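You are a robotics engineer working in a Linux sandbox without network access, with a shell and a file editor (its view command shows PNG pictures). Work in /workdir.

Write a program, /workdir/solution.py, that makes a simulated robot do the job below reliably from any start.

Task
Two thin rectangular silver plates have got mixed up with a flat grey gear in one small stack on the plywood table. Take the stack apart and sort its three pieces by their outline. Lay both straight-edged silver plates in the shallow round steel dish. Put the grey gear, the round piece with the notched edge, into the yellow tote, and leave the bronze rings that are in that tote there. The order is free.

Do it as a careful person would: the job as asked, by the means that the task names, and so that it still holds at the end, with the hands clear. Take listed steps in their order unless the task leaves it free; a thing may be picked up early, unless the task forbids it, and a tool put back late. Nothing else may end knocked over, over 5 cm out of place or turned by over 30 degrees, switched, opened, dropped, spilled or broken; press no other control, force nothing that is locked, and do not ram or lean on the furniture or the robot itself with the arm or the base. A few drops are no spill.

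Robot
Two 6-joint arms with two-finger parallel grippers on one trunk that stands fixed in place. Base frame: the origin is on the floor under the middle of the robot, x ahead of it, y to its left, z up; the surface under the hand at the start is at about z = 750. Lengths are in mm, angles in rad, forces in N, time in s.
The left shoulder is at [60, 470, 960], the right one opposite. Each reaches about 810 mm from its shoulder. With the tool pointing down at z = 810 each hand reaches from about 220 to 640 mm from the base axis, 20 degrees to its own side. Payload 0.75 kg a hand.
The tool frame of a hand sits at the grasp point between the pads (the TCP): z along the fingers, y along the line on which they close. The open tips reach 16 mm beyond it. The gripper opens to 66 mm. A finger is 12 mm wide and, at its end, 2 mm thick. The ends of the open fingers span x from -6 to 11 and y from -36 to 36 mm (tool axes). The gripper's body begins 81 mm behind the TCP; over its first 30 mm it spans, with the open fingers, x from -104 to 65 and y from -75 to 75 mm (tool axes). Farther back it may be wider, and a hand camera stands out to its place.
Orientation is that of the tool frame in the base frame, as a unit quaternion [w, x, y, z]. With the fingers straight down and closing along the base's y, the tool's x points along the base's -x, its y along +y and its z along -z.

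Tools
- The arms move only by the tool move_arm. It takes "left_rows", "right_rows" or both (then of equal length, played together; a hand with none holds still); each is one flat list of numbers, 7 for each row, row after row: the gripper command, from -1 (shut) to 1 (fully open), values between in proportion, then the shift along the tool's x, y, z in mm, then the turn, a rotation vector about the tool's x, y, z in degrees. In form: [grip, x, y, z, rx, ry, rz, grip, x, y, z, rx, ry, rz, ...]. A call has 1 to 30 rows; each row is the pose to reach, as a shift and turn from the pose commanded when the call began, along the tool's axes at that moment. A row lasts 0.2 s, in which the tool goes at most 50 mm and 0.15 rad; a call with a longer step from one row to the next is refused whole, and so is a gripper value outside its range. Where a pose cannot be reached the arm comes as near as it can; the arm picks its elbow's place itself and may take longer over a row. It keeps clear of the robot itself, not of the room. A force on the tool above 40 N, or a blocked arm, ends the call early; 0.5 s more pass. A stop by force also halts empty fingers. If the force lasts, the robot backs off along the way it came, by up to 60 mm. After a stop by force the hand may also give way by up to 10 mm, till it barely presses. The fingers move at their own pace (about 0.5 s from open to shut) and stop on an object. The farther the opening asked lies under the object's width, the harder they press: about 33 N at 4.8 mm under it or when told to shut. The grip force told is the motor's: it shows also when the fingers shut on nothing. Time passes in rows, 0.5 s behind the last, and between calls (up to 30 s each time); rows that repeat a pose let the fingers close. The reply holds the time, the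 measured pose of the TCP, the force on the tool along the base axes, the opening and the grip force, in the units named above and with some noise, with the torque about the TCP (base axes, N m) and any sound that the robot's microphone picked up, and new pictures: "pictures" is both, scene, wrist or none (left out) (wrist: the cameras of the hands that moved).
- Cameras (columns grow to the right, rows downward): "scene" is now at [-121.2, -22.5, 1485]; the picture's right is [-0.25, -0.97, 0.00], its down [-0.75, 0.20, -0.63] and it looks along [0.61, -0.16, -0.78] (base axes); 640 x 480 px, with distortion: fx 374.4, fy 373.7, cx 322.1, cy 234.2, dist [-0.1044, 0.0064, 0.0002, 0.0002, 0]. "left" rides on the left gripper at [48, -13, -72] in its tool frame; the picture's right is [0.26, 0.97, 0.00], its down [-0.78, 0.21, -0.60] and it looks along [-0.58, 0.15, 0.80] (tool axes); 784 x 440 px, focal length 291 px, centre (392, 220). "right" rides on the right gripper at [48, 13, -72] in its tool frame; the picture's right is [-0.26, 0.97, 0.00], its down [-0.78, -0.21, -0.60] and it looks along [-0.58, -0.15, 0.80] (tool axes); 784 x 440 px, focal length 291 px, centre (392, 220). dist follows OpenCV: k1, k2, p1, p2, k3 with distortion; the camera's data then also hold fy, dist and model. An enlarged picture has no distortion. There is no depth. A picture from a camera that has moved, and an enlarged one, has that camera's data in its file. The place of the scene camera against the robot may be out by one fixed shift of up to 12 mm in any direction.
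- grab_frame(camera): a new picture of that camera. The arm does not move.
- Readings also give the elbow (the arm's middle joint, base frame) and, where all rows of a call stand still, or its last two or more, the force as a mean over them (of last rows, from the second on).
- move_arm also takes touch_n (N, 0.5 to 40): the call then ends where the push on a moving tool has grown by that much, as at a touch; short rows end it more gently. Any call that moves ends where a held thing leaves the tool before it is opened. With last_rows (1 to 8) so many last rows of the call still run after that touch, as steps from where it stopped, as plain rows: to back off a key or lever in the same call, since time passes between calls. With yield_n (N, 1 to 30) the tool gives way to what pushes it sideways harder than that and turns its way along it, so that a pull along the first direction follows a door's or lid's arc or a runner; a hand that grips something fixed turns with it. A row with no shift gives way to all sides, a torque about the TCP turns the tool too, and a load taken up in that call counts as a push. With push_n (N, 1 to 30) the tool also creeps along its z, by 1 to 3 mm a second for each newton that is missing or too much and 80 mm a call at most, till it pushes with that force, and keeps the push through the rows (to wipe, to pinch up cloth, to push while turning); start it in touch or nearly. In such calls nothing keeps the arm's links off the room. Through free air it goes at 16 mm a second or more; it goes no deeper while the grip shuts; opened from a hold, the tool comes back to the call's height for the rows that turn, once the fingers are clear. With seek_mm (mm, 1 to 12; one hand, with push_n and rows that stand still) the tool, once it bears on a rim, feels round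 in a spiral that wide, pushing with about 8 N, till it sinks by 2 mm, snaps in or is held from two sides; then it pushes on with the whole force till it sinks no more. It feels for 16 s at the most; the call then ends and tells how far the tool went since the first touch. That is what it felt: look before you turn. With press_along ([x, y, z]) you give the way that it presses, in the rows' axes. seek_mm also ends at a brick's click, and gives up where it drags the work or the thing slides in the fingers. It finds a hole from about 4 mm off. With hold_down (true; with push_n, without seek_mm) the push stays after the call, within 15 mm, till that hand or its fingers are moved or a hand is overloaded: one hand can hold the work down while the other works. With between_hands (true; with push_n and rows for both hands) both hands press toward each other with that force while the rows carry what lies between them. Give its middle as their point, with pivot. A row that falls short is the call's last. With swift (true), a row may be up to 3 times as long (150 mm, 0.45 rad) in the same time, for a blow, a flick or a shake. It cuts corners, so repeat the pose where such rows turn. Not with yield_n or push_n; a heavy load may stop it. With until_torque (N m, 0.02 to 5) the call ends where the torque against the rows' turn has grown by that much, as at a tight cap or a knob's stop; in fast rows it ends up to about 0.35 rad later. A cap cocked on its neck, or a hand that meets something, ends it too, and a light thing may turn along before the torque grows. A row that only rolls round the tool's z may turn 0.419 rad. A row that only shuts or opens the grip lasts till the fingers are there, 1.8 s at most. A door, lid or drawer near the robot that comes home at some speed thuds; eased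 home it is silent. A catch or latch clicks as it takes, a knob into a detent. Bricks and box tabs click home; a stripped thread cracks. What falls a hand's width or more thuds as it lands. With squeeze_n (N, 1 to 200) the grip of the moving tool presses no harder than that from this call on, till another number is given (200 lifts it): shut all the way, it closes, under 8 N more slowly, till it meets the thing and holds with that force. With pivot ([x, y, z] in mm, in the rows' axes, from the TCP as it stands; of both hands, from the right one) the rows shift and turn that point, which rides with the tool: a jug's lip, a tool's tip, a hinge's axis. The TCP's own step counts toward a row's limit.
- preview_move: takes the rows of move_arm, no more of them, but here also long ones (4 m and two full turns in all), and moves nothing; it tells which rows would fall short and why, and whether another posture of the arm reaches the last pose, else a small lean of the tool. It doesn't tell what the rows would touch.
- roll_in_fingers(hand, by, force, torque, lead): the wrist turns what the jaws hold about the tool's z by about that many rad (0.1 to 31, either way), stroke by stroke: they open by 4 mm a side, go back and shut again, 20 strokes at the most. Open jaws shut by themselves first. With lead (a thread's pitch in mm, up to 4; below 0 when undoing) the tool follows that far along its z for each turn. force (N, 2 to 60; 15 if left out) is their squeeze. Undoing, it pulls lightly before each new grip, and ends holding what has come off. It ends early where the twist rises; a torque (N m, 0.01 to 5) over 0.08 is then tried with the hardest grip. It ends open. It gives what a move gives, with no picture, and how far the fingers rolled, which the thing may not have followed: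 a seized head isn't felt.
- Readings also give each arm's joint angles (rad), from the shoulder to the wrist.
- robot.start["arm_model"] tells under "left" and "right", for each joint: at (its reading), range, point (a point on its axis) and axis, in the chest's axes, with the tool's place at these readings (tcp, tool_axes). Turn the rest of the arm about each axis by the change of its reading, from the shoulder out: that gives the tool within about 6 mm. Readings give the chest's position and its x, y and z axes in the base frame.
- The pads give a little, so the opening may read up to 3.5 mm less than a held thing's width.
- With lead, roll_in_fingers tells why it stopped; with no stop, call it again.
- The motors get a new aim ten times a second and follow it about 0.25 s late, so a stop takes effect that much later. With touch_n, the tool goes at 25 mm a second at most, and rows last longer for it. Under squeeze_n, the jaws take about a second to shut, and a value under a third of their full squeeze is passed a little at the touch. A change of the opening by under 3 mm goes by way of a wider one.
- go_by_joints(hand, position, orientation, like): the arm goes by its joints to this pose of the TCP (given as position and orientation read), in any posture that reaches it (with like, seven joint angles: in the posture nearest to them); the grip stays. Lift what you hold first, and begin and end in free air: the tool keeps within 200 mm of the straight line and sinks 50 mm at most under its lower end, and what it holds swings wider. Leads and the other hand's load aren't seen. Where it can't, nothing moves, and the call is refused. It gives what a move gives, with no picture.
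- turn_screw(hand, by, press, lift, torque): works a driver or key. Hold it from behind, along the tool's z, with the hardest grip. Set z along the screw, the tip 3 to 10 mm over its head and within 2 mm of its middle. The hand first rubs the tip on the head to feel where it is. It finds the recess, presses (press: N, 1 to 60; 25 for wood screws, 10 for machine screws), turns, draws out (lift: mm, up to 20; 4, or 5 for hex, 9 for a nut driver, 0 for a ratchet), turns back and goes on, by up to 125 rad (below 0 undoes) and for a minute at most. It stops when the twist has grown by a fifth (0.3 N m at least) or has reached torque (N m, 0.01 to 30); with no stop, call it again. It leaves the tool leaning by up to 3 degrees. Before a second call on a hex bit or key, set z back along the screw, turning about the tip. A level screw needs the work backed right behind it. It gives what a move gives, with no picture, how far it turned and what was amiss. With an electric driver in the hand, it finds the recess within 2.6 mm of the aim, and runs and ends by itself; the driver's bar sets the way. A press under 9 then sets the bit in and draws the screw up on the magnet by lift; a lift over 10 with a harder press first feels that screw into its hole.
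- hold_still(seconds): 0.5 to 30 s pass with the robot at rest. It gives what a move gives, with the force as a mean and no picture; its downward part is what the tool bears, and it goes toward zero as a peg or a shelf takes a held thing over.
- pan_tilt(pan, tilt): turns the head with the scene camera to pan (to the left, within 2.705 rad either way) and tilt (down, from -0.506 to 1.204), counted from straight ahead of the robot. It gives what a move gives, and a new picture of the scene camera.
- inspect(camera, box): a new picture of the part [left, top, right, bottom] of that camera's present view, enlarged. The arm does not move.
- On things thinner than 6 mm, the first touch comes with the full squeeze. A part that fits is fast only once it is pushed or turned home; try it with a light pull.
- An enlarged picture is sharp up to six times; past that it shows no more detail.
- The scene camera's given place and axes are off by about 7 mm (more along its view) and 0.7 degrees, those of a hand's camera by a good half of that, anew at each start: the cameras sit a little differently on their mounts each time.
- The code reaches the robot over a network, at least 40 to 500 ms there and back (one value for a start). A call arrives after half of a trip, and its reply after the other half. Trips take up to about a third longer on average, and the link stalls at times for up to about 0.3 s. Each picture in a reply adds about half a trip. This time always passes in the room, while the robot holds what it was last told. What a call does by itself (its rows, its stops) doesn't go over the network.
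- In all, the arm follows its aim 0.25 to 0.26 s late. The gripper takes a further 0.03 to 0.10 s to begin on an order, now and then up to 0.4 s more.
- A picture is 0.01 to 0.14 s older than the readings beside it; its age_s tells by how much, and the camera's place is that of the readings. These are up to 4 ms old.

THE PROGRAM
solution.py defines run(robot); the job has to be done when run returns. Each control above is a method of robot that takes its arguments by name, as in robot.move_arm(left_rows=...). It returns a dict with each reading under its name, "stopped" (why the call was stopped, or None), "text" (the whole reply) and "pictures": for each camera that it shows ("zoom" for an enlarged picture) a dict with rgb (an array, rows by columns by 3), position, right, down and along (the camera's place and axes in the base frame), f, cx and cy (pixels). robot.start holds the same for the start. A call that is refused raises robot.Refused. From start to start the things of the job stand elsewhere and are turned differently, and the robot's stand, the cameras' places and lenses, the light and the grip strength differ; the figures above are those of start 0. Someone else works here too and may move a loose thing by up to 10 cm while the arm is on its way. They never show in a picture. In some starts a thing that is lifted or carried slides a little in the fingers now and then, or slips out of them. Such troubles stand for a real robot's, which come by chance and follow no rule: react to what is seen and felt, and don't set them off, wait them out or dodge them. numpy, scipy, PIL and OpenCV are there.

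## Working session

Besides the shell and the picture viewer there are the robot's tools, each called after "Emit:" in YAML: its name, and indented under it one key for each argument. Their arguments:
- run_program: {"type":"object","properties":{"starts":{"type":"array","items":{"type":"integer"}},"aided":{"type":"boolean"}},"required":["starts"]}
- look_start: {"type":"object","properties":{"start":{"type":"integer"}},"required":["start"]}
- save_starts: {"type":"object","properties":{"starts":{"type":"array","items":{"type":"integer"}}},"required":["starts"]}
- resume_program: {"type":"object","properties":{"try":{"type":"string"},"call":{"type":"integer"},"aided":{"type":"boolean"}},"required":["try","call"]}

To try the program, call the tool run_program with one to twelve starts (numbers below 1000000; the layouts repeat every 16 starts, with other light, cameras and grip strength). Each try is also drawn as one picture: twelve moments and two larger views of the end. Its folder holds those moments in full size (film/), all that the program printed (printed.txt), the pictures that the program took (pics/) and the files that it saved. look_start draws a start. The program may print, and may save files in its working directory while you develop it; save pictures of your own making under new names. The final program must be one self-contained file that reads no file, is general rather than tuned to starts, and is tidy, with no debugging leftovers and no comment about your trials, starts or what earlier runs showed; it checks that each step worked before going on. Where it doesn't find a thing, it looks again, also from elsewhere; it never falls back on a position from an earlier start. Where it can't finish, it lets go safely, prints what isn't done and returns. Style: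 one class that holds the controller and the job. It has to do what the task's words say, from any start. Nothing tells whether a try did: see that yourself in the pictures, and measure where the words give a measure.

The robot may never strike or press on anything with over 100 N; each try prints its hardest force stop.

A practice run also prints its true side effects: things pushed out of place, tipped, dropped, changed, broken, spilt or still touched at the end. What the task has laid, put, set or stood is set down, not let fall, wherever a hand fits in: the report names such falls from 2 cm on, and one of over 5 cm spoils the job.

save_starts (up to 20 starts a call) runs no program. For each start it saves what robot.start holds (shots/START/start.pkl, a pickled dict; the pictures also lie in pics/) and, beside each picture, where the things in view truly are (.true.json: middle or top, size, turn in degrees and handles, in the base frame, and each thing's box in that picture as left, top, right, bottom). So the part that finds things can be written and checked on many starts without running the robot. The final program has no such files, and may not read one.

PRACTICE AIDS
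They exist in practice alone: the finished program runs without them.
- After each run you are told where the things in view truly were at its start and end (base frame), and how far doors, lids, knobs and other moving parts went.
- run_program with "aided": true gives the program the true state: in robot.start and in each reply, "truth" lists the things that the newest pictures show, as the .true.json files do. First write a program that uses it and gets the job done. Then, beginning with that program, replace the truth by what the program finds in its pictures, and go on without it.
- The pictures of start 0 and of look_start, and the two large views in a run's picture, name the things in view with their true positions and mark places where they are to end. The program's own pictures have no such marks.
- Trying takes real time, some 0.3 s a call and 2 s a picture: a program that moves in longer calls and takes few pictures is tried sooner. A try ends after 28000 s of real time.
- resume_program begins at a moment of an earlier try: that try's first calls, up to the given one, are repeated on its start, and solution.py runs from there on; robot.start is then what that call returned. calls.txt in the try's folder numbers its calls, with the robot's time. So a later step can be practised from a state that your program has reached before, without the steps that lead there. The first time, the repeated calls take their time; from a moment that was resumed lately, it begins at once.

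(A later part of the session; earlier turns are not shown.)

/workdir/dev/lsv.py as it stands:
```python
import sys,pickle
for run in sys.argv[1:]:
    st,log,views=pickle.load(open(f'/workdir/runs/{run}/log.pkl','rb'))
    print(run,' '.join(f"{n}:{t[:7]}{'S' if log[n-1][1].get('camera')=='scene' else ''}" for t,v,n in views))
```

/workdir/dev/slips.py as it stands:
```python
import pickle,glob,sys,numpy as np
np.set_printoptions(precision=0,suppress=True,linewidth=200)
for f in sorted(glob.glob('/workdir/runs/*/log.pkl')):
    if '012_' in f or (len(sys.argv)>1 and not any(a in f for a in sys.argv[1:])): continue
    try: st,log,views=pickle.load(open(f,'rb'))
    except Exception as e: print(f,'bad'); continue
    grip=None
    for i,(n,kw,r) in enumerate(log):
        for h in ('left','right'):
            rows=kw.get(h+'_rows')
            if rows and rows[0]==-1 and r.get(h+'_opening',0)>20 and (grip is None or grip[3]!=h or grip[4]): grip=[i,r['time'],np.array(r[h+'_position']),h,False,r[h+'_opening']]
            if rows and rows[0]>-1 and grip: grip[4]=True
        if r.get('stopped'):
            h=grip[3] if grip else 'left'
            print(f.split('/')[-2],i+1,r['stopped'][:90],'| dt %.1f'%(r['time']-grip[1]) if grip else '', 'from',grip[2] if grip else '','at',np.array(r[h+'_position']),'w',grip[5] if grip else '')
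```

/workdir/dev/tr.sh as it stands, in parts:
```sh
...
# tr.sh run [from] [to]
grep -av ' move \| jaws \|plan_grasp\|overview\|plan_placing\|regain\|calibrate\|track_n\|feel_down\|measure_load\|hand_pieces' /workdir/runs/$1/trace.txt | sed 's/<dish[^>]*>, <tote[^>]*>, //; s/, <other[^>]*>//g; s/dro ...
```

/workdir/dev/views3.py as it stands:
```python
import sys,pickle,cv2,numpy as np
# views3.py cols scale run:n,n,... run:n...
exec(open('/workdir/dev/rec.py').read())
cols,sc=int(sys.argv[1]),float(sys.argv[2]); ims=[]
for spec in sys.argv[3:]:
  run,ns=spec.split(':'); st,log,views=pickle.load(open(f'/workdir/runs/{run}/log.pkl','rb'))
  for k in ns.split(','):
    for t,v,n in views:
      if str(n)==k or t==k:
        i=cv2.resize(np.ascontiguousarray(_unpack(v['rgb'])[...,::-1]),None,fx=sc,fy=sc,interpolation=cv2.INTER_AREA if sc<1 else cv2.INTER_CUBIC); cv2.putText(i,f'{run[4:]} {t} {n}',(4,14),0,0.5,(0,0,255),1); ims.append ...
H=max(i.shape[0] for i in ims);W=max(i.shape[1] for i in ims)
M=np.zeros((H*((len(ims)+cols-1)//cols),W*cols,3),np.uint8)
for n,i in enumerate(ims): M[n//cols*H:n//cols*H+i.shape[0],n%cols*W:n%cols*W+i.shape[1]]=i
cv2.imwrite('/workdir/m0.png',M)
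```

```bash
cd /workdir; grep -an "DROP\|Trying" runs/016_start8/trace.txt | cut -c1-200; echo; awk '/DROP gear/{f=1} f' runs/016_start8/trace.txt | grep -an "gear\|Trying\|move\|jaws" | sed 's/<dish[^>]*>//g; s/droop.*//; s/  */ /g' | grep -av "hand_pieces\|plate" | cut -c1-190 | head -90
```

```text
32:DROP plate want -27 #27 [([414.0, 138.0, 766.0], 0, -6.0), ([290.0, 50.0, 752.0], 0, 0.0)] [[415.0, 164.0, 771.0]]
33:Trying again: the plate slipped out of the fingers
64:DROP gear want -9 #54 [([502.0, -92.0, 760.0], 0, 67.0)] [[565.0, -97.0, 775.0]]
65:Trying again: the gear slipped out of the fingers
81:Trying again: the plate is not where it was
110:DROP plate want 8 #93 [([414.0, 138.0, 766.0], 0, -6.0), ([366.0, 66.0, 752.0], 180, -9.0)] [[415.0, 164.0, 771.0]]
111:Trying again: the plate slipped out of the fingers
134:Trying again: a finger came down on something at the plate
250:Trying again: a finger came down on something at the gear
272:Trying again: a finger came down on something at the gear
294:Trying again: a finger came down on something at the gear
336:Trying again: stopped in row 15 (right hand): the force on the tool passed its limit at 40 N (the readings are from after the stop); the commanded pose is now the measured one
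348:Trying again: stopped in row 11 (right hand): the force on the tool passed its limit at 40 N (the readings are from after the stop); the commanded pose is now the measured one
353:Trying again: stopped in row 2 (right hand): the force on the tool passed its limit at 40 N (the readings are from after the stop); the commanded pose is now the measured one
364:Trying again: stopped in row 9 (right hand): the force on the tool passed its limit at 42 N (the readings are from after the stop); the commanded pose is now the measured one
368:Trying again: stopped in row 5 (right hand): the force on the tool passed its limit at 40 N (the readings are from after the stop); the commanded pose is now the measured one
372:Trying again: stopped in row 5 (right hand): the force on the tool passed its limit at 40 N (the readings are from after the stop); the commanded pose is now the measured one
375:Trying again: stopped in row 5 (right hand): the force on the tool passed its limit at 40 N (the readings are from after the stop); the commanded pose is now the measured one
379:Trying again: stopped in row 5 (right hand): the force on the tool passed its limit at 40 N (the readings are from after the stop); the commanded pose is now the measured one

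1:DROP gear want -9 #54 [([502.0, -92.0, 760.0], 0, 67.0)] [[565.0, -97.0, 775.0]]
2:Trying again: the gear slipped out of the fingers
4: 113.0 #57 move [[497.7 -98.8 850. ], A, 10.0] -> None err [-0.4 0.3 2.3] F [-0.7, -1.4, -9.1] o 5.9
5: 118.1 #58 move [[ 249.9 -423. 1035. ], A, 35] -> None err [-2.7 -2.3 4.9] F [11.8, 4.3, 6.1] o 65.9
11: 130.5 #65 move [[264.4 56.5 840. ], A, 30] -> None err [-0.3 1.7 -1.3] F [-6.0, 13.8, 0.9] o 66.1
16: 134.5 #67 move [[269. 57.2 791.1], A, 8] -> None err [ 0.8 2.2 -2.3] F [-0.3, 1.5, 5.2] o 52.2
19: 138.7 #69 move [[269.8 59.4 850. ], A, 10.0] -> None err [ 0. -0.2 -1.7] F [0.2, -0.1, -8.9] o 52.2
20: 143.0 #70 move [[ 249.9 423. 1035. ], A, 35] -> None err [-1.7 0.9 5. ] F [1.3, -2.3, -8.0] o 66.0
26: 155.5 #77 move [[259.3 -9.8 840. ], A, 30] -> None err [-0. 0.9 -2.1] F [-7.4, 18.2, -0.8] o 66.0
31: 159.6 #79 move [[266.1 -8.5 791. ], A, 8] -> None err [-1.8 -1. -1.8] F [1.0, -2.9, 5.5] o 51.8
35: 162.3 #81 move [[266.7 -8.6 767.6], A, 8] -> None err [-0.8 -0.5 -1.3] F [-0.1, -0.8, 4.7] o 51.8
39: 165.3 #83 move [[267. -8.6 747.6], A, 5] -> None err [ 0.1 -1.1 2.2] F [1.5, -3.3, 7.2] o 51.8
40: 168.9 #85 jaws [0, 6] -> None o 34.5
41: 172.1 #86 move [[267.7 -8.4 779.7], A, 5] -> None err [-0.8 0.3 -6.3] F [-0.6, 0.7, -8.8] o 34.5
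44: 175.6 #88 move [[267. -8.1 808.8], A, 6, True] -> None err [-0.3 0.6 -3.5] F [0.1, -0.2, -8.6] o 34.5
45: 179.1 #89 move [[346.9 111.4 807.3], A, 18] -> None err [-0. -1.2 3. ] F [10.7, -14.2, -4.4] o 34.5
46: 180.5 #90 jaws [48.5, 2] -> None o 48.8
50: 191.3 #96 move [[343.4 116.5 850. ], A, 10.0] -> None err [ 0.3 -0.8 1.7] F [0.3, 0.5, -7.9] o 6.0
51: 195.3 #97 move [[ 249.9 423. 1035. ], A, 35] -> None err [-1.9 1. 3.2] F [2.3, -3.2, -8.8] o 66.0
57: 207.0 #104 move [[341.6 76.4 840. ], A, 30] -> None err [-0.2 0.7 0.9] F [-10.2, 14.9, 0.9] o 66.0
62: 211.8 #107 move [[348.4 75.1 791.4], A, 8] -> None err [-1.1 0.3 -0.1] F [-12.7, 13.9, 2.2] o 52.0
66: 215.3 #109 move [[347.1 75.2 768.9], A, 8] -> None err [-0.2 0.4 -0.2] F [1.8, -2.9, 5.2] o 52.0
70: 218.4 #111 move [[345.7 75.7 749. ], A, 5] -> None err [-2.6 -4.8 6. ] F [0.8, -4.4, 9.4] o 51.7
72: 222.3 #112 move [[343.2 70.9 850. ], A, 10.0] -> None err [ 0.8 1.4 -4.9] F [-0.3, 0.1, -8.2] o 52.1
73: 227.2 #113 move [[ 249.9 423. 1035. ], A, 35] -> None err [-2.4 1.1 5. ] F [3.2, -2.3, -5.0] o 65.9
79: 239.0 #120 move [[410.6 143.2 840. ], A, 30] -> None err [-0.5 0.7 0.3] F [-12.4, 13.2, 1.0] o 65.9
84: 244.4 #123 move [[410.3 143.8 805.8], A, 8] -> None err [-2.3 -0.7 -3.1] F [-3.7, 2.0, 3.9] o 52.1
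88: 247.3 #125 move [[407.6 143.7 782.6], A, 8] -> None err [ 1.1 -0.8 0.3] F [2.2, -2.7, 5.5] o 52.1
92: 250.7 #127 move [[406. 144. 762.7], A, 5] -> None err [1.3 1.2 3.1] F [7.0, -1.9, 11.6] o 52.4
93: 254.2 #129 jaws [0, 6] -> None o 35.0
94: 257.5 #130 move [[406.9 145. 796.1], A, 5] -> None err [-1.6 -0.6 -4.3] F [-0.1, 0.9, -8.8] o 35.0
97: 260.8 #132 move [[405.3 144.4 810.6], A, 6] -> None err [ 0.4 -0.3 -0.1] F [1.3, -0.6, -8.3] o 35.0
98: 262.5 #133 move [[406.4 149.2 810.6], A, 18] -> None err [1.9 0. 2.9] F [-12.7, 10.2, 1.2] o 35.0
102: 267.2 #136 move [[404.9 149. 787.7], A, 6] -> None err [-0.6 0.9 0.9] F [-0.2, 0.3, 4.5] o 35.0
105: 270.6 #138 move [[405.5 149.2 768.7], A, 5] -> None err [ 0.2 -0.8 1.3] F [-9.4, 7.7, 4.8] o 35.0
107: 277.1 #142 jaws [43.0] -> None o 42.9
108: 279.8 #143 move [[407.8 146.6 778.5], A, 4] -> None err [ 0.2 1.6 -2.2] F [-0.8, -0.4, -8.4] o 43.3
109: 282.9 #144 move [[408. 148.3 850. ], A, 10.0] -> None err [-1. 0.9 -1.5] F [-1.1, 1.0, -8.6] o 43.3
110: 284.5 #145 jaws [66.0] -> None o 65.7
112: 288.9 #147 move [[ 249.9 423. 1035. ], A, 35] -> None err [-2. -0.9 5.4] F [4.5, -2.5, -4.6] o 65.7
118: 300.7 #154 move [[324.2 76.4 840. ], A, 30] -> None err [ 0.6 2.7 -1.5] F [-7.8, 13.1, 0.3] o 65.7
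123: 306.0 #157 move [[338.1 78.2 790.8], A, 8] -> None err [ 3.5 -0.1 0.3] F [-8.3, 12.3, 3.7] o 51.9
127: 308.9 #159 move [[342.6 78.5 767.8], A, 8] -> None err [ 0.5 -0.1 -0.7] F [0.3, 0.1, 3.9] o 51.9
131: 312.1 #161 move [[346.3 78.2 748.4], A, 5] -> None err [ 0.5 -1. 2.6] F [-8.9, 11.1, 7.8] o 51.9
132: 315.8 #163 jaws [0, 6] -> None o 35.0
133: 319.1 #164 move [[347.9 76.6 780.9], A, 5] -> None err [-0.1 1.5 -4. ] F [-1.0, 0.8, -9.4] o 35.0
136: 322.8 #166 move [[347.8 78.1 814.2], A, 6] -> None err [-0.6 0.5 -0.8] F [0.0, -0.1, -9.0] o 35.0
137: 326.1 #167 move [[399.2 187.8 814.2], A, 18] -> None err [-0.5 1.1 0.3] F [7.0, -7.1, -6.9] o 35.0
141: 330.6 #170 move [[397.8 188.8 792.3], A, 6] -> None err [-0.1 0.5 2.1] F [2.9, -2.2, 4.3] o 35.0
144: 334.4 #172 move [[395.3 189.3 773.3], A, 5] -> None err [-0.5 -1.6 0.6] F [2.4, -1.6, 4.6] o 35.0
146: 339.4 #175 jaws [43.0] -> None o 43.1
147: 342.1 #176 move [[394.1 187.6 782.3], A, 4] -> None err [-2.1 -1.1 -0.3] F [8.5, -7.4, -7.9] o 43.1
148: 344.9 #177 move [[391.9 186.4 850. ], A, 10.0] -> None err [-0.4 -0.7 0.5] F [-0.7, 0.7, -9.3] o 43.1
149: 347.4 #178 jaws [66.0] -> None o 66.0
151: 352.1 #180 move [[ 249.9 423. 1035. ], A, 35] -> None err [-2.5 0.1 5. ] F [1.4, -2.2, -7.6] o 66.0
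154: 353.5 #185 plan_grasp [left, <gear [ 507.4 -106.4 762. ] y0 t0 s0.51>] -> <plan c166.2 [ 507.4 -106.4 753.5] y-45 t30 opening=66.00 back=0.00 pitch=0.52> 
155: 353.5 #185 plan_grasp [right, <gear [ 507.4 -106.4 762. ] y0 t0 s0.51>] -> <plan c11.5 [ 507.4 -106.4 753.1] y90 t25 opening=57.00 back=0.00 pitch=0.44> 
156: 353.5 #185 plan_grasp [right, <gear [ 517.5 -107.7 762. ] y0 t0 s0.51>] -> <plan c11.5 [ 517.5 -107.7 753.1] y90 t25 opening=57.00 back=0.00 pitch=0.44> 
157: 365.3 #186 move [[ 517.5 -148.2 840. ], A, 30] -> None err [-0.7 1.9 2.6] F [-21.1, -10.5, -0.3] o 65.9
159: 365.3 #187 sight_piece [<gear [ 517.5 -107.7 762. ] y0 t0 s0.51>, True] -> <gear [500.2 -99. 764.7] y0 t0 s1.00> 
160: 365.3 #188 track_neighbours [<gear [500.2 -99. 764.7] y0 t0 s1.00>] -> None 
161: 365.3 #188 plan_grasp [right, <gear [500.2 -99. 764.7] y0 t0 s1.00>] -> <plan c18.6 [500.2 -99. 753.7] y-30 t0 opening=66.00 back=0.00 pitch=0.00> 
162: 377.4 #190 move [[499.6 -99.4 840. ], A, 8] -> None err [ 0.5 -0. 0.5] F [-26.5, -21.1, -2.9] o 65.9
164: 377.4 #191 sight_piece [<gear [500.2 -99. 764.7] y0 t0 s1.00>, False] -> <gear [ 509.3 -100.7 767.5] y0 t0 s0.91> 
165: 377.4 #191 plan_grasp [right, <gear [ 509.3 -100.7 767.5] y0 t0 s0.91>] -> <plan c14.0 [ 509.3 -100.7 758.6] y90 t25 opening=57.00 back=0.00 pitch=0.44> 
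166: 388.4 #193 move [[ 509.3 -138.7 840. ], A, 8] -> None err [ 0.4 -0. -4.5] F [22.5, 11.7, -3.5] o 65.9
168: 388.4 #194 sight_piece [<gear [ 509.3 -100.7 767.5] y0 t0 s0.91>, False] -> <gear [499.4 -96.8 764.8] y0 t0 s0.99> 
169: 388.4 #194 plan_grasp [right, <gear [499.4 -96.8 764.8] y0 t0 s0.99>] -> <plan c9.7 [499.4 -96.8 755.1] y45 t15 opening=66.00 back=0.00 pitch=0.26> 
170: 393.9 #195 move [[ 483.3 -112.9 840. ], A, 8] -> None err [-0.8 -0.5 0.4] F [-2.3, -2.2, -8.6] o 65.9
172: 393.9 #196 sight_piece [<gear [499.4 -96.8 764.8] y0 t0 s0.99>, False] -> <gear [503. -97.3 763.3] y0 t0 s1.00> 
173: 393.9 #196 plan_grasp [right, <gear [503. -97.3 763.3] y0 t0 s1.00>] -> <plan c18.5 [503. -97.3 754. ] y120 t20 opening=66.00 back=0.00 pitch=0.35> 
174: 400.9 #197 move [[ 518.6 -124.4 840. ], A, 8] -> None err [-0.2 0.2 1.4] F [-28.7, -16.7, -1.3] o 65.9
176: 400.9 #198 sight_piece [<gear [503. -97.3 763.3] y0 t0 s1.00>, False] -> <gear [501.4 -98.5 767. ] y0 t0 s1.00> 
177: 400.9 #198 plan_grasp [right, <gear [501.4 -98.5 767. ] y0 t0 s1.00>] -> <plan c16.9 [501.4 -98.5 757.3] y120 t15 opening=66.00 back=0.00 pitch=0.26> 
178: 405.7 #199 move [[ 507. -108.1 798.9], A, 8] -> None err [ 0.9 0.1 -0.3] F [2.7, 1.9, 4.9] o 65.9
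180: 405.7 #200 sight_piece [<gear [501.4 -98.5 767. ] y0 t0 s1.00>, False] -> <gear [502. -98.3 766.8] y0 t0 s0.98> 
181: 405.7 #200 plan_grasp [right, <gear [502. -98.3 766.8] y0 t0 s0.98>] -> <plan c16.0 [502. -98.3 757.1] y120 t15 opening=66.00 back=0.00 pitch=0.26> 
182: 409.3 #201 move [[ 504.6 -102.8 776.4], A, 8] -> None err [-0.5 -0.1 0.5] F [-2.6, -2.4, 5.8] o 65.8
184: 409.3 #202 sight_piece [<gear [502. -98.3 766.8] y0 t0 s0.98>, False] -> <gear [501.8 -98. 766.5] y0 t0 s0.88> 
185: 409.3 #202 plan_grasp [right, <gear [501.8 -98. 766.5] y0 t0 s0.88>] -> <plan c16.0 [501.8 -98. 756.7] y120 t15 opening=66.00 back=0.00 pitch=0.26> 
186: 413.1 #203 move [[501.8 -98. 756.7], A, 5] -> None err [ 3.7 1.3 10.1] F [8.2, 3.9, 13.9] o 65.4
187:Trying again: a finger came down on something at the gear
188: 416.7 #204 move [[505.5 -96.7 850. ], A, 10.0] -> None err [-2.1 0.4 -6.6] F [-2.2, -3.0, -9.2] o 66.2
189: 425.4 #206 move [[ 249.9 -423. 1035. ], A, 35] -> None err [-3.5 -2.2 4.5] F [1.2, 0.3, -9.4] o 66.2
192: 426.8 #211 plan_grasp [left, <gear [ 502.4 -106.1 762. ] y0 t0 s0.57>] -> <plan c177.3 [ 502.4 -106.1 753.1] y-45 t25 opening=66.00 back=0.00 pitch=0.44> 
193: 426.8 #211 plan_grasp [right, <gear [ 502.4 -106.1 762. ] y0 t0 s0.57>] -> <plan c15.8 [ 502.4 -106.1 751.9] y120 t10 opening=66.00 back=0.00 pitch=0.17> 
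194: 426.8 #211 plan_grasp [right, <gear [497.6 -99.1 762. ] y0 t0 s0.57>] -> <plan c15.8 [497.6 -99.1 751.9] y120 t10 opening=66.00 back=0.00 pitch=0.17> 
195: 440.0 #213 move [[ 505.4 -112.6 840. ], A, 30] -> None err [-2. -1.6 -4.2] F [-24.4, -17.1, -0.4] o 66.2
197: 440.0 #214 sight_piece [<gear [497.6 -99.1 762. ] y0 t0 s0.57>, True] -> <gear [ 498.6 -101.5 766.6] y0 t0 s1.00> 
198: 440.0 #215 track_neighbours [<gear [ 498.6 -101.5 766.6] y0 t0 s1.00>] -> None 
```

```bash
cd /workdir; sed -n '295,380p' runs/016_start8/trace.txt | grep -av "hand_pieces\|overview" | sed 's/<dish[^>]*>//g; s/droop.*//; s/  */ /g; s/<plate[^>]*>//g; s/(right hand.*//' | cut -c1-190 | head -62; python3 dev/lsv.py 016_start8 | tr ' ' '\n' | awk -F: '$1>183' | tr '\n' ' '
```

```text
 498.1 #238 move [[ 503.5 -100. 850. ], A, 10.0] -> None err [-2.2 0.2 -6.6] F [-2.8, -2.2, -9.2] o 65.9
 506.7 #240 move [[ 249.9 -423. 1035. ], A, 35] -> None err [-2.5 0.1 6.3] F [7.9, 3.0, 1.2] o 65.9
 508.0 #245 survey [] -> None [, <tote [ 564. -109.9 800. ] y-46 t0 s1.21>, , , <gear [ 500.1 -107.6 762. ] y0 t0 s0.57>, <other [565.5 279. 795. ] y0 t0 s1.00>] rings 6 laid [2, 0]
 508.0 #245 plan_grasp [left, <gear [ 500.1 -107.6 762. ] y0 t0 s0.57>] -> <plan c179.7 [ 500.1 -107.6 753.1] y-45 t25 opening=57.00 back=0.00 pitch=0.44> 
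 508.0 #245 plan_grasp [right, <gear [ 500.1 -107.6 762. ] y0 t0 s0.57>] -> <plan c16.2 [ 500.1 -107.6 751.4] y135 t5 opening=66.00 back=0.00 pitch=0.09> 
 508.0 #245 plan_grasp [right, <gear [ 500.7 -103.8 762. ] y0 t0 s0.57>] -> <plan c17.0 [ 500.7 -103.8 751.4] y135 t5 opening=66.00 back=0.00 pitch=0.09> 
 522.5 #247 move [[ 505.4 -109.9 840. ], A, 30] -> None err [-0.4 -0. 0.3] F [-12.0, -9.6, 1.6] o 65.9
 522.5 #248 sight_piece [<gear [ 500.7 -103.8 762. ] y0 t0 s0.57>, True] -> <gear [ 496.7 -102.7 767.2] y0 t0 s1.00> 
 522.5 #249 track_neighbours [<gear [ 496.7 -102.7 767.2] y0 t0 s1.00>] -> None 
 522.5 #249 plan_grasp [right, <gear [ 496.7 -102.7 767.2] y0 t0 s1.00>] -> <plan c17.7 [ 496.7 -102.7 756.7] y135 t5 opening=66.00 back=0.00 pitch=0.09> 
 528.5 #250 move [[ 499.4 -105.3 799.5], A, 8] -> None err [ 1.8 -0.5 -2.1] F [-8.9, -8.2, 3.7] o 65.9
 528.5 #251 sight_piece [<gear [ 496.7 -102.7 767.2] y0 t0 s1.00>, False] -> <gear [ 496.9 -102.7 766.9] y0 t0 s1.00> 
 528.5 #251 plan_grasp [right, <gear [ 496.9 -102.7 766.9] y0 t0 s1.00>] -> <plan c17.6 [ 496.9 -102.7 756.3] y135 t5 opening=66.00 back=0.00 pitch=0.09> 
 532.4 #252 move [[ 498.1 -104. 776.2], A, 8] -> None err [1.7 1.8 2.5] F [7.0, 3.7, 4.6] o 65.9
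 532.4 #253 sight_piece [<gear [ 496.9 -102.7 766.9] y0 t0 s1.00>, False] -> <gear [ 497.6 -102.9 766.8] y0 t0 s0.90> 
 532.4 #253 plan_grasp [right, <gear [ 497.6 -102.9 766.8] y0 t0 s0.90>] -> <plan c17.6 [ 497.6 -102.9 756.3] y-30 t5 opening=57.00 back=0.00 pitch=0.09> 
 543.9 #255 move [[ 494.4 -101. 799.1], A, 8] -> None err [1.8 1.3 1.8] F [-8.4, -7.4, 1.7] o 57.0
 543.9 #256 sight_piece [<gear [ 497.6 -102.9 766.8] y0 t0 s0.90>, False] -> <gear [500.7 -86.8 765.8] y0 t0 s0.74> 
 543.9 #256 plan_grasp [right, <gear [500.7 -86.8 765.8] y0 t0 s0.74>] -> <plan c5.4 [500.7 -86.8 756.1] y45 t15 opening=66.00 back=0.00 pitch=0.26> 
 551.8 #257 move [[ 484.8 -102.7 840. ], A, 8] -> None err [-1.6 0.6 -4.5] F [15.1, 13.7, -3.4] o 66.1
 551.8 #258 sight_piece [<gear [500.7 -86.8 765.8] y0 t0 s0.74>, False] -> <gear [497.2 -83.7 764.3] y0 t0 s1.00> 
 551.8 #258 plan_grasp [right, <gear [497.2 -83.7 764.3] y0 t0 s1.00>] -> <plan c2.8 [497.2 -83.7 754.6] y45 t15 opening=66.00 back=0.00 pitch=0.26> 
 556.8 #259 move [[489.3 -91.5 796.1], A, 8] -> None err [1.8 2.1 5.1] F [-12.8, -10.6, 3.4] o 66.1
 556.8 #260 sight_piece [<gear [497.2 -83.7 764.3] y0 t0 s1.00>, False] -> <gear [498.3 -84. 763.7] y0 t0 s1.00> 
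 556.8 #260 plan_grasp [right, <gear [498.3 -84. 763.7] y0 t0 s1.00>] -> <plan c2.9 [498.3 -84. 754. ] y45 t15 opening=66.00 back=0.00 pitch=0.26> 
 561.5 #261 move [[494.6 -87.7 773.3], A, 8] -> None err [1.3 1. 0.8] F [-16.3, -14.9, 2.8] o 66.1
 561.5 #262 sight_piece [<gear [498.3 -84. 763.7] y0 t0 s1.00>, False] -> <gear [498.9 -84.4 763.9] y0 t0 s1.00> 
 561.5 #262 plan_grasp [right, <gear [498.9 -84.4 763.9] y0 t0 s1.00>] -> <plan c2.8 [498.9 -84.4 754.2] y45 t15 opening=66.00 back=0.00 pitch=0.26> 
 565.5 #263 move [[498.9 -84.4 754.2], A, 5] -> None err [-0.6 -0.2 0.3] F [-14.9, -13.3, 4.6] o 66.1
 572.3 #264 jaws [0, 6] -> None o 48.0
 575.6 #265 move [[499.3 -83.6 784.4], A, 5] -> None err [ -6.8 -7. -23.7] F [3.6, 2.8, -18.3] o 48.1
 575.6 #266 measure_load [] -> None [-2.6 -2.7 -9.3] 13
 575.6 #266 plan_placing [<tote [ 563.7 -101.7 800. ] y-43 t0 s1.21>] -> <plan c4.2 [ 537. -122.5 756.4] y77 t13 room=3.73> 
Trying again: stopped in row 15 
 585.2 #269 regain [] -> None 
 587.7 #270 move [[ 469.2 -107.7 806.9], A, 5] -> None err [ -2.1 -2.1 -10. ] F [3.3, 3.1, -14.4] o 3.6
 587.7 #271 measure_load [] -> None [-2.6 -2.7 -9.3] 13
 587.7 #271 plan_placing [<tote [ 563.7 -101.7 800. ] y-43 t0 s1.21>] -> <plan c2.5 [ 537.5 -124.2 756.4] y47 t13 room=6.30> 
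 592.6 #272 move [[ 467.1 -109.9 823.7], A, 6] -> None err [ -4.6 -3.5 -19.5] F [3.9, 3.4, -18.4] o 3.6
 595.4 #273 move [[ 537.5 -124.2 823.7], A, 18] -> None err [ -4.3 0.1 -13.2] F [6.0, 4.1, -16.5] o 3.7
 595.4 #274 measure_load [] -> None [-2.6 -2.7 -9.3] 13
 595.4 #275 look_into [<tote [ 563.7 -101.7 800. ] y-43 t0 s1.21>] -> 131.6 <tote [ 632.1 -214.1 800. ] y-63 t0 s1.21>[] rings 8
 595.4 #275 plan_placing [<tote [ 632.1 -214.1 800. ] y-63 t0 s1.21>] -> <plan c3.4 [ 597. -227.4 756.4] y42 t13 room=4.05> 
 595.4 #275 plan_placing [<tote [ 632.1 -214.1 800. ] y-63 t0 s1.21>] -> <plan c3.4 [ 597. -227.4 756.4] y42 t13 room=4.05> 
 603.3 #276 move [[ 533.2 -124.1 819.2], A, 6] -> None err [-0.8 -2.5 -3.8] F [0.3, -0.3, -13.7] o 3.7
Trying again: stopped in row 11 
 610.2 #279 regain [] -> None 
 613.3 #280 move [[ 534.6 -164.8 840.6], A, 5] -> None err [ -4.2 -2.9 -19.4] F [10.0, 6.7, -20.6] o 3.8
 613.3 #281 measure_load [] -> None [-2.6 -2.7 -9.3] 13
 613.3 #281 plan_placing [<tote [ 632.1 -214.1 800. ] y-63 t0 s1.21>] -> <plan c3.2 [ 597. -227.4 756.4] y42 t13 room=4.05> 
Trying again: stopped in row 2 
 621.0 #284 regain [] -> None 
 624.0 #285 move [[ 523.2 -173.3 851.4], A, 5] -> None err [ -3.3 -2.3 -19.6] F [11.0, 6.7, -20.7] o 3.8
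 624.0 #286 measure_load [] -> None [-2.6 -2.7 -9.3] 13
 624.0 #286 plan_placing [<tote [ 632.1 -214.1 800. ] y-63 t0 s1.21>] -> <plan c3.2 [ 597. -227.4 756.4] y42 t13 room=4.05> 
 629.3 #287 move [[ 597. -227.4 824.5], A, 18] -> None err [-48.1 49.8 -19. ] F [-15.1, 22.0, -6.0] o 4.7
 629.3 #288 measure_load [] -> None [-2.6 -2.7 -9.3] 13
 629.3 #289 look_into [<tote [ 632.1 -214.1 800. ] y-63 t0 s1.21>] -> 16.4 <tote [ 646.3 -206.1 800. ] y-45 t0 s1.21>[] rings 8
 629.3 #289 plan_placing [<tote [ 646.3 -206.1 800. ] y-45 t0 s1.21>] -> <plan c3.3 [ 618.1 -228.1 758.7] y45 t19 room=3.34> 
 629.3 #289 plan_placing [<tote [ 646.3 -206.1 800. ] y-45 t0 s1.21>] -> <plan c3.3 [ 618.1 -228.1 758.7] y45 t19 room=3.34> 
 637.4 #290 move [[ 548.9 -177.6 821.2], A, 6] -> None err [ -1.6 -18.7 -11.9] F [-24.4, 7.0, -14.6] o 3.6
Trying again: stopped in row 9 
184:surveyS 185:surveyS 187:hand_pi 188:track_n 191:hand_pi 194:hand_pi 196:hand_pi 198:hand_pi 200:hand_pi 202:hand_pi 208:overvieS 209:surveyS 210:surveyS 211:surveyS 214:hand_pi 215:track_n 217:hand_pi 219:hand_pi 225:overvieS 226:surveyS 227:surveyS 228:surveyS 231:hand_pi 232:track_n 234:hand_pi 236:hand_pi 242:overvieS 243:surveyS 244:surveyS 245:surveyS 248:hand_pi 249:track_n 251:hand_pi 253:hand_pi 256:hand_pi 258:hand_pi 260:hand_pi 262:hand_pi 266:measure 271:measure 274:measure 275:look_in 281:measure 286:measure 288:measure 289:look_in 
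```

```bash
cd /workdir; for s in 2 3 9 10 13; do echo "== $s"; grep -a "DROP\|Trying\| search " runs/016_start$s/trace.txt | sed 's/Trying again: //; s/  */ /g' | cut -c1-170; done
```

```text
== 2
DROP plate want 5 #29 [([399.0, 136.0, 752.0], 180, -4.0), ([340.0, 50.0, 752.0], 0, 0.0)] [[448.0, 232.0, 771.0]]
the plate slipped out of the fingers
DROP plate want -33 #58 [([429.0, 208.0, 766.0], 180, -42.0), ([340.0, 50.0, 752.0], 0, 0.0)] [[448.0, 232.0, 771.0]]
the plate slipped out of the fingers
DROP gear want -11 #86 [([496.0, -72.0, 768.0], 159, 49.0)] [[576.0, -73.0, 775.0]]
the gear slipped out of the fingers
a finger came down on something at the plate
a finger came down on something at the plate
a finger came down on something at the plate
the gear is not where it was
a finger came down on something at the plate
 372.5 #218 search [[plate, gear]] -> None 
the gear is not where it was
 409.7 #233 search [[plate, gear]] -> None 
the gear is not where it was
the fingers have no room at the gear
 707.6 #339 search [[plate, gear]] -> None 
== 3
DROP plate want -17 #27 [([341.0, 213.0, 766.0], 0, -12.0), ([290.0, 50.0, 752.0], 0, 0.0)] [[353.0, 234.0, 771.0]]
the plate slipped out of the fingers
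DROP gear want -33 #54 [([519.0, -8.0, 768.0], 24, 79.0)] [[560.0, -20.0, 775.0]]
the gear slipped out of the fingers
the plate slipped out of the fingers
DROP plate want -38 #101 [([341.0, 214.0, 766.0], 0, -12.0), ([344.0, 202.0, 771.0], 0, -14.0)] [[353.0, 234.0, 771.0]]
the plate slipped out of the fingers
the fingers have no room at the gear
a finger came down on something at the gear
the hand does not settle over the gear
a finger came down on something at the gear
a finger came down on something at the gear
 854.0 #346 search [[plate, gear]] -> None 
== 9
DROP plate want -28 #28 [([536.0, 165.0, 781.0], 25, -12.0), ([290.0, 99.0, 752.0], 0, 0.0)] [[574.0, 156.0, 771.0]]
the plate slipped out of the fingers
DROP gear want -24 #54 [([428.0, -34.0, 769.0], 25, -28.0)] [[446.0, -86.0, 775.0]]
the gear slipped out of the fingers
DROP plate want -40 #81 [([536.0, 165.0, 781.0], 25, -12.0), ([558.0, 163.0, 779.0], 21, -12.0)] [[574.0, 156.0, 771.0]]
the plate slipped out of the fingers
 248.7 #119 search [[plate, gear]] -> None 
 423.4 #186 search [[plate, gear]] -> None 
 701.9 #301 search [[plate]] -> None 
== 10
DROP plate want -5 #29 [([355.0, 16.0, 794.0], 0, 23.0), ([340.0, -50.0, 752.0], 0, 0.0)] [[351.0, 86.0, 771.0]]
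the plate slipped out of the fingers
DROP gear want -25 #57 [([443.0, -185.0, 772.0], 0, 34.0)] [[482.0, -248.0, 775.0]]
the gear slipped out of the fingers
DROP plate want -36 #86 [([372.0, -6.0, 752.0], 0, -10.0), ([358.0, 59.0, 766.0], 0, 12.0)] [[351.0, 86.0, 771.0]]
the plate slipped out of the fingers
the fingers have no room at the plate
the fingers have no room at the plate
the fingers have no room at the plate
the fingers have no room at the plate
 393.9 #202 search [[plate, gear]] -> None 
 708.9 #316 search [[plate]] -> None 
== 13
DROP plate want -35 #27 [([375.0, 92.0, 766.0], 0, -23.0), ([290.0, -50.0, 752.0], 0, 0.0)] [[371.0, 108.0, 771.0]]
the plate slipped out of the fingers
DROP gear want 12 #54 [([407.0, -198.0, 772.0], 90, 118.0)] [[519.0, -139.0, 775.0]]
the gear slipped out of the fingers
the plate is not where it was
DROP plate want 13 #96 [([375.0, 92.0, 766.0], 0, -23.0), ([287.0, 114.0, 768.0], 90, 78.0)] [[371.0, 108.0, 771.0]]
the plate slipped out of the fingers
 508.7 #231 search [[plate, gear]] -> None 
```

```bash
cd /workdir; sed -i "s/if '012_' in f or (len/if (len/" dev/slips.py; python3 dev/slips.py 2>&1 | grep -a "left the\|slip\|leaves\|held" | sed 's/stopped in row//; s/([a-z]* hand):[^|]*//' | cut -c1-110; ls runs | wc -l
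```

```text
005_start0 22  8 | dt 7.3 from [292. -48. 787.] at [381.  15. 846.] w 34.9
006_start0 57  8 | dt 5.3 from [290. -49. 773.] at [290. -47. 848.] w 44.3
007_start11 22  9 | dt 2.4 from [295.  -1. 784.] at [294.   1. 810.] w 34.8
007_start13 25  1 | dt 3.8 from [292. -54. 785.] at [291. -49. 813.] w 34.9
007_start5 22  10 | dt 3.3 from [302.  55. 782.] at [299.  58. 813.] w 35.1
008_start5 20  1 | dt 13.8 from [302.  54. 782.] at [299.  60. 801.] w 34.9
012_start0 297  12 | dt 3.4 from [349. -24. 772.] at [345. -27. 792.] w 34.5
012_start12 49  13 | dt 8.1 from [338.  47. 769.] at [335.  45. 830.] w 47.4
012_start12 73  11 | dt 10.5 from [337.  36. 771.] at [394. -33. 836.] w 47.2
012_start12 144  12 | dt 3.3 from [318.  33. 767.] at [316.  33. 792.] w 34.9
014_start0 49  12 | dt 3.6 from [406.  17. 783.] at [403.  18. 804.] w 34.9
014_start0 101  12 | dt 3.7 from [295. -48. 775.] at [295. -49. 802.] w 47.2
014_start0 148  9 | dt 7.7 from [297. -45. 774.] at [295. -45. 834.] w 43.9
014_start0 227  12 | dt 3.2 from [334. -92. 769.] at [334. -93. 796.] w 35.1
014_start12 22  7 | dt 6.3 from [314.  40. 777.] at [314.  39. 826.] w 34.9
014_start12 71  12 | dt 3.2 from [341.  51. 770.] at [339.  50. 792.] w 47.0
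014_start12 91  12 | dt 3.2 from [336.  47. 771.] at [334.  48. 795.] w 47.3
014_start12 113  11 | dt 8.5 from [338.  46. 772.] at [335.  44. 833.] w 47.2
014_start12 142  16 | dt 11.6 from [332.  48. 770.] at [456. -95. 839.] w 47.4
015_start122 41  12 | dt 3.5 from [315. -49. 779.] at [315. -51. 805.] w 34.7
015_start122 91  15 | dt 10.4 from [305. -55. 780.] at [340. 110. 832.] w 34.9
015_start122 131  13 | dt 12.1 from [343. -48. 773.] at [ 424. -159.  828.] w 47.2
015_start122 153  10 | dt 7.9 from [368. -94. 768.] at [366. -96. 830.] w 47.1
016_start12 20  12 | dt 3.3 from [315.  41. 776.] at [315.  40. 803.] w 34.7
016_start12 64  8 | dt 6.6 from [304.  44. 775.] at [304.  46. 824.] w 34.6
016_start12 143  13 | dt 11.5 from [338.  48. 767.] at [421. -60. 830.] w 47.5
73
```

```bash
cd /workdir; grep -a -B3 "came down on\|no room\|not settle" runs/016_start2/trace.txt runs/016_start3/trace.txt -h | grep -a "plan_grasp\|move\|Trying" | sed 's/Trying again: //; s/  */ /g' | cut -c1-170; grep -a -B1 "gear is not where" runs/016_start2/trace.txt | grep -a hand_p | cut -c1-150;  grep -a -B1 "no room" runs/016_start10/trace.txt | grep -a plan_g | cut -c1-170; python3 dev/lsv.py 016_start2 | tr ' ' '\n' | awk -F: '$1>125 && $1<235' | tr '\n' ' '
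```

```text
 209.1 #136 plan_grasp [left, <plate [431.5 208.2 767.3] y141 t0 s0.91>] -> <plan c14.2 [422.2 215.8 761.2] y-39 t5 opening=45.00 back=12.00 pitch=-0.09> 
 211.6 #137 move [[422.2 215.8 761.2], A, 5] -> None err [ 1.8 -0.2 7.8] F [-4.8, 3.6, 14.8] o 44.6
a finger came down on something at the plate
 233.2 #151 plan_grasp [left, <plate [431.1 207.9 767.7] y141 t0 s0.93>] -> <plan c17.0 [431.1 207.9 761.6] y-39 t5 opening=45.00 back=0.00 pitch=-0.09> 
 235.8 #152 move [[431.1 207.9 761.6], A, 5] -> None err [ 2.4 -1.7 7.2] F [-3.7, 1.8, 14.8] o 44.9
a finger came down on something at the plate
 257.3 #166 plan_grasp [left, <plate [431.3 207.8 767.6] y141 t0 s0.92>] -> <plan c16.2 [431.3 207.8 761.1] y-39 t0 opening=45.00 back=0.00 pitch=0.00> 
 259.5 #167 move [[431.3 207.8 761.1], A, 5] -> None err [ 1.7 -0.8 8. ] F [-12.4, 9.1, 15.2] o 44.8
a finger came down on something at the plate
 305.5 #193 plan_grasp [left, <plate [431.2 207.8 767.6] y141 t0 s0.93>] -> <plan c18.2 [431.2 207.8 761.1] y-39 t0 opening=52.00 back=0.00 pitch=0.00> 
 308.0 #194 move [[431.2 207.8 761.1], A, 5] -> None err [ 2. -1.2 7.8] F [0.6, -0.3, 14.2] o 51.8
a finger came down on something at the plate
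 437.9 #246 plan_grasp [right, <gear [505.1 -64. 772.9] y0 t0 s0.42>] -> <plan c115.6 [505.1 -64. 763.6] y30 t20 opening=66.00 back=0.00 pitch=0.35> 
the fingers have no room at the gear
 321.8 #161 plan_grasp [right, <gear [502.1 -46.5 776.3] y0 t19 s1.00>] -> <plan c117.4 [504. -44.2 767.9] y17 t42 opening=66.00 back=0.00 pitch=0.44> 
the fingers have no room at the gear
 379.5 #184 plan_grasp [right, <gear [502.6 -48.8 777.3] y0 t21 s1.00>] -> <plan c10.0 [504.4 -46.6 769.9] y119 t33 opening=66.00 back=0.00 pitch=0.35> 
 383.2 #185 move [[504.4 -46.6 769.9], A, 5] -> None err [ 5.8 1.7 14.4] F [-13.9, -13.4, 16.8] o 65.5
a finger came down on something at the gear
 450.5 #214 plan_grasp [right, <gear [500.4 -52.2 777.7] y0 t21 s1.00>] -> <plan c7.5 [502.2 -50.1 770.3] y119 t33 opening=66.00 back=0.00 pitch=0.35> 
the hand does not settle over the gear
 492.8 #231 plan_grasp [right, <gear [499.8 -52.3 777.2] y0 t21 s1.00>] -> <plan c12.1 [501.7 -50.2 769.7] y119 t32 opening=66.00 back=0.00 pitch=0.35> 
 496.5 #232 move [[501.7 -50.2 769.7], A, 5] -> None err [ 6.3 3.1 12.8] F [-16.8, -13.8, 14.3] o 65.5
a finger came down on something at the gear
 538.6 #249 plan_grasp [right, <gear [498.2 -51.6 777.4] y0 t21 s1.00>] -> <plan c10.9 [500.1 -49.5 770. ] y119 t32 opening=66.00 back=0.00 pitch=0.35> 
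 542.5 #250 move [[500.1 -49.5 770. ], A, 5] -> None err [ 3.1 1.4 12.5] F [-15.9, -11.1, 13.6] o 65.6
a finger came down on something at the gear
 283.5 #179 hand_pieces [[490.4 -71.9 781.8], 20, [<gear [490.4 -71.9 781.8] y0 t28 s0.54>]] -> [] 
 380.4 #220 hand_pieces [[487.4 -71.1 787.3], 45, [<gear [487.4 -71.1 787.3] y0 t34 s0.53>]] -> [] 
 417.5 #235 hand_pieces [[490.1 -70.6 782.6], 45, [<gear [490.1 -70.6 782.6] y0 t40 s0.49>]] -> [] 
 242.9 #137 plan_grasp [right, <plate [371.2  -1.1 756.9] y169 t0 s0.97>] -> <plan c116.3 [395.7  -6.  750.8] y169 t5 opening=52.00 back=25.00 pitch=0.09> 
 281.1 #154 plan_grasp [right, <plate [371.   -1.1 757.1] y169 t0 s0.97>] -> <plan c117.4 [395.5  -6.  751. ] y169 t5 opening=52.00 back=25.00 pitch=0.09> 
 319.6 #171 plan_grasp [right, <plate [370.8  -1.1 757. ] y169 t0 s0.96>] -> <plan c117.8 [395.3  -6.  751.4] y169 t10 opening=45.00 back=25.00 pitch=0.17> 
 358.4 #188 plan_grasp [right, <plate [371.2  -0.8 757.1] y169 t0 s0.95>] -> <plan c120.1 [395.7  -5.8 751. ] y169 t5 opening=52.00 back=25.00 pitch=0.09> 
126:overvieS 127:surveyS 128:surveyS 129:surveyS 131:hand_pi 132:track_n 134:hand_pi 136:hand_pi 141:overvieS 142:surveyS 143:surveyS 144:surveyS 146:hand_pi 147:track_n 149:hand_pi 151:hand_pi 156:overvieS 157:surveyS 158:surveyS 159:surveyS 161:hand_pi 162:track_n 164:hand_pi 166:hand_pi 171:overvieS 172:surveyS 173:surveyS 174:surveyS 176:hand_pi 177:track_n 179:hand_pi 183:overvieS 184:surveyS 185:surveyS 186:surveyS 188:hand_pi 189:track_n 191:hand_pi 193:hand_pi 198:overvieS 199:surveyS 200:surveyS 201:surveyS 203:hand_pi 206:hand_pi 209:hand_pi 212:hand_pi 215:hand_pi 218:hand_pi 220:hand_pi 225:overvieS 226:surveyS 227:surveyS 228:surveyS 230:hand_pi 233:hand_pi 
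```

```bash
cd /workdir; python3 dev/views3.py 3 0.55 016_start2:127,136,179,220 016_start3:229,231; sed -n '/#137 plan_grasp/q;p' runs/016_start10/trace.txt | grep -a "survey\|sight_piece\|plan_grasp" | tail -5 | sed 's/  */ /g; s/<tote[^>]*>//' | cut -c1-260
```

```text
 222.5 #131 plan_grasp [right, <plate [379.1 -8.8 764. ] y170 t0 s0.87>] -> <plan c15.0 [403.7 -13. 754.5] y170 t0 opening=45.00 back=25.00 pitch=0.00> 
 222.5 #131 plan_grasp [right, <plate [365.5 -6.3 764. ] y170 t0 s0.87>] -> <plan c13.5 [390.2 -10.4 754.5] y170 t0 opening=45.00 back=25.00 pitch=0.00> 
 238.2 #134 sight_piece [<plate [365.5 -6.3 764. ] y170 t0 s0.87>, True] -> <plate [371.5 -3.1 756.8] y169 t0 s0.98> droop [-1.7 0.7 -0. ] all [<plate [356.5 66.4 771.5] y13 t0 s0.99>, <plate [371.5 -3.1 756.8] y169 t0 s0.98>]
 238.2 #135 plan_grasp [right, <plate [371.5 -3.1 756.8] y169 t0 s0.98>] -> <plan c15.3 [396. -8.1 750.8] y169 t5 opening=45.00 back=25.00 pitch=0.09> 
 242.9 #137 sight_piece [<plate [371.5 -3.1 756.8] y169 t0 s0.98>, False] -> <plate [371.2 -1.1 756.9] y169 t0 s0.97> droop [-1.2 0. -0. ] all [<plate [356.1 65.5 771.5] y12 t0 s0.99>, <plate [371.2 -1.1 756.9] y169 t0 s0.97>]
```

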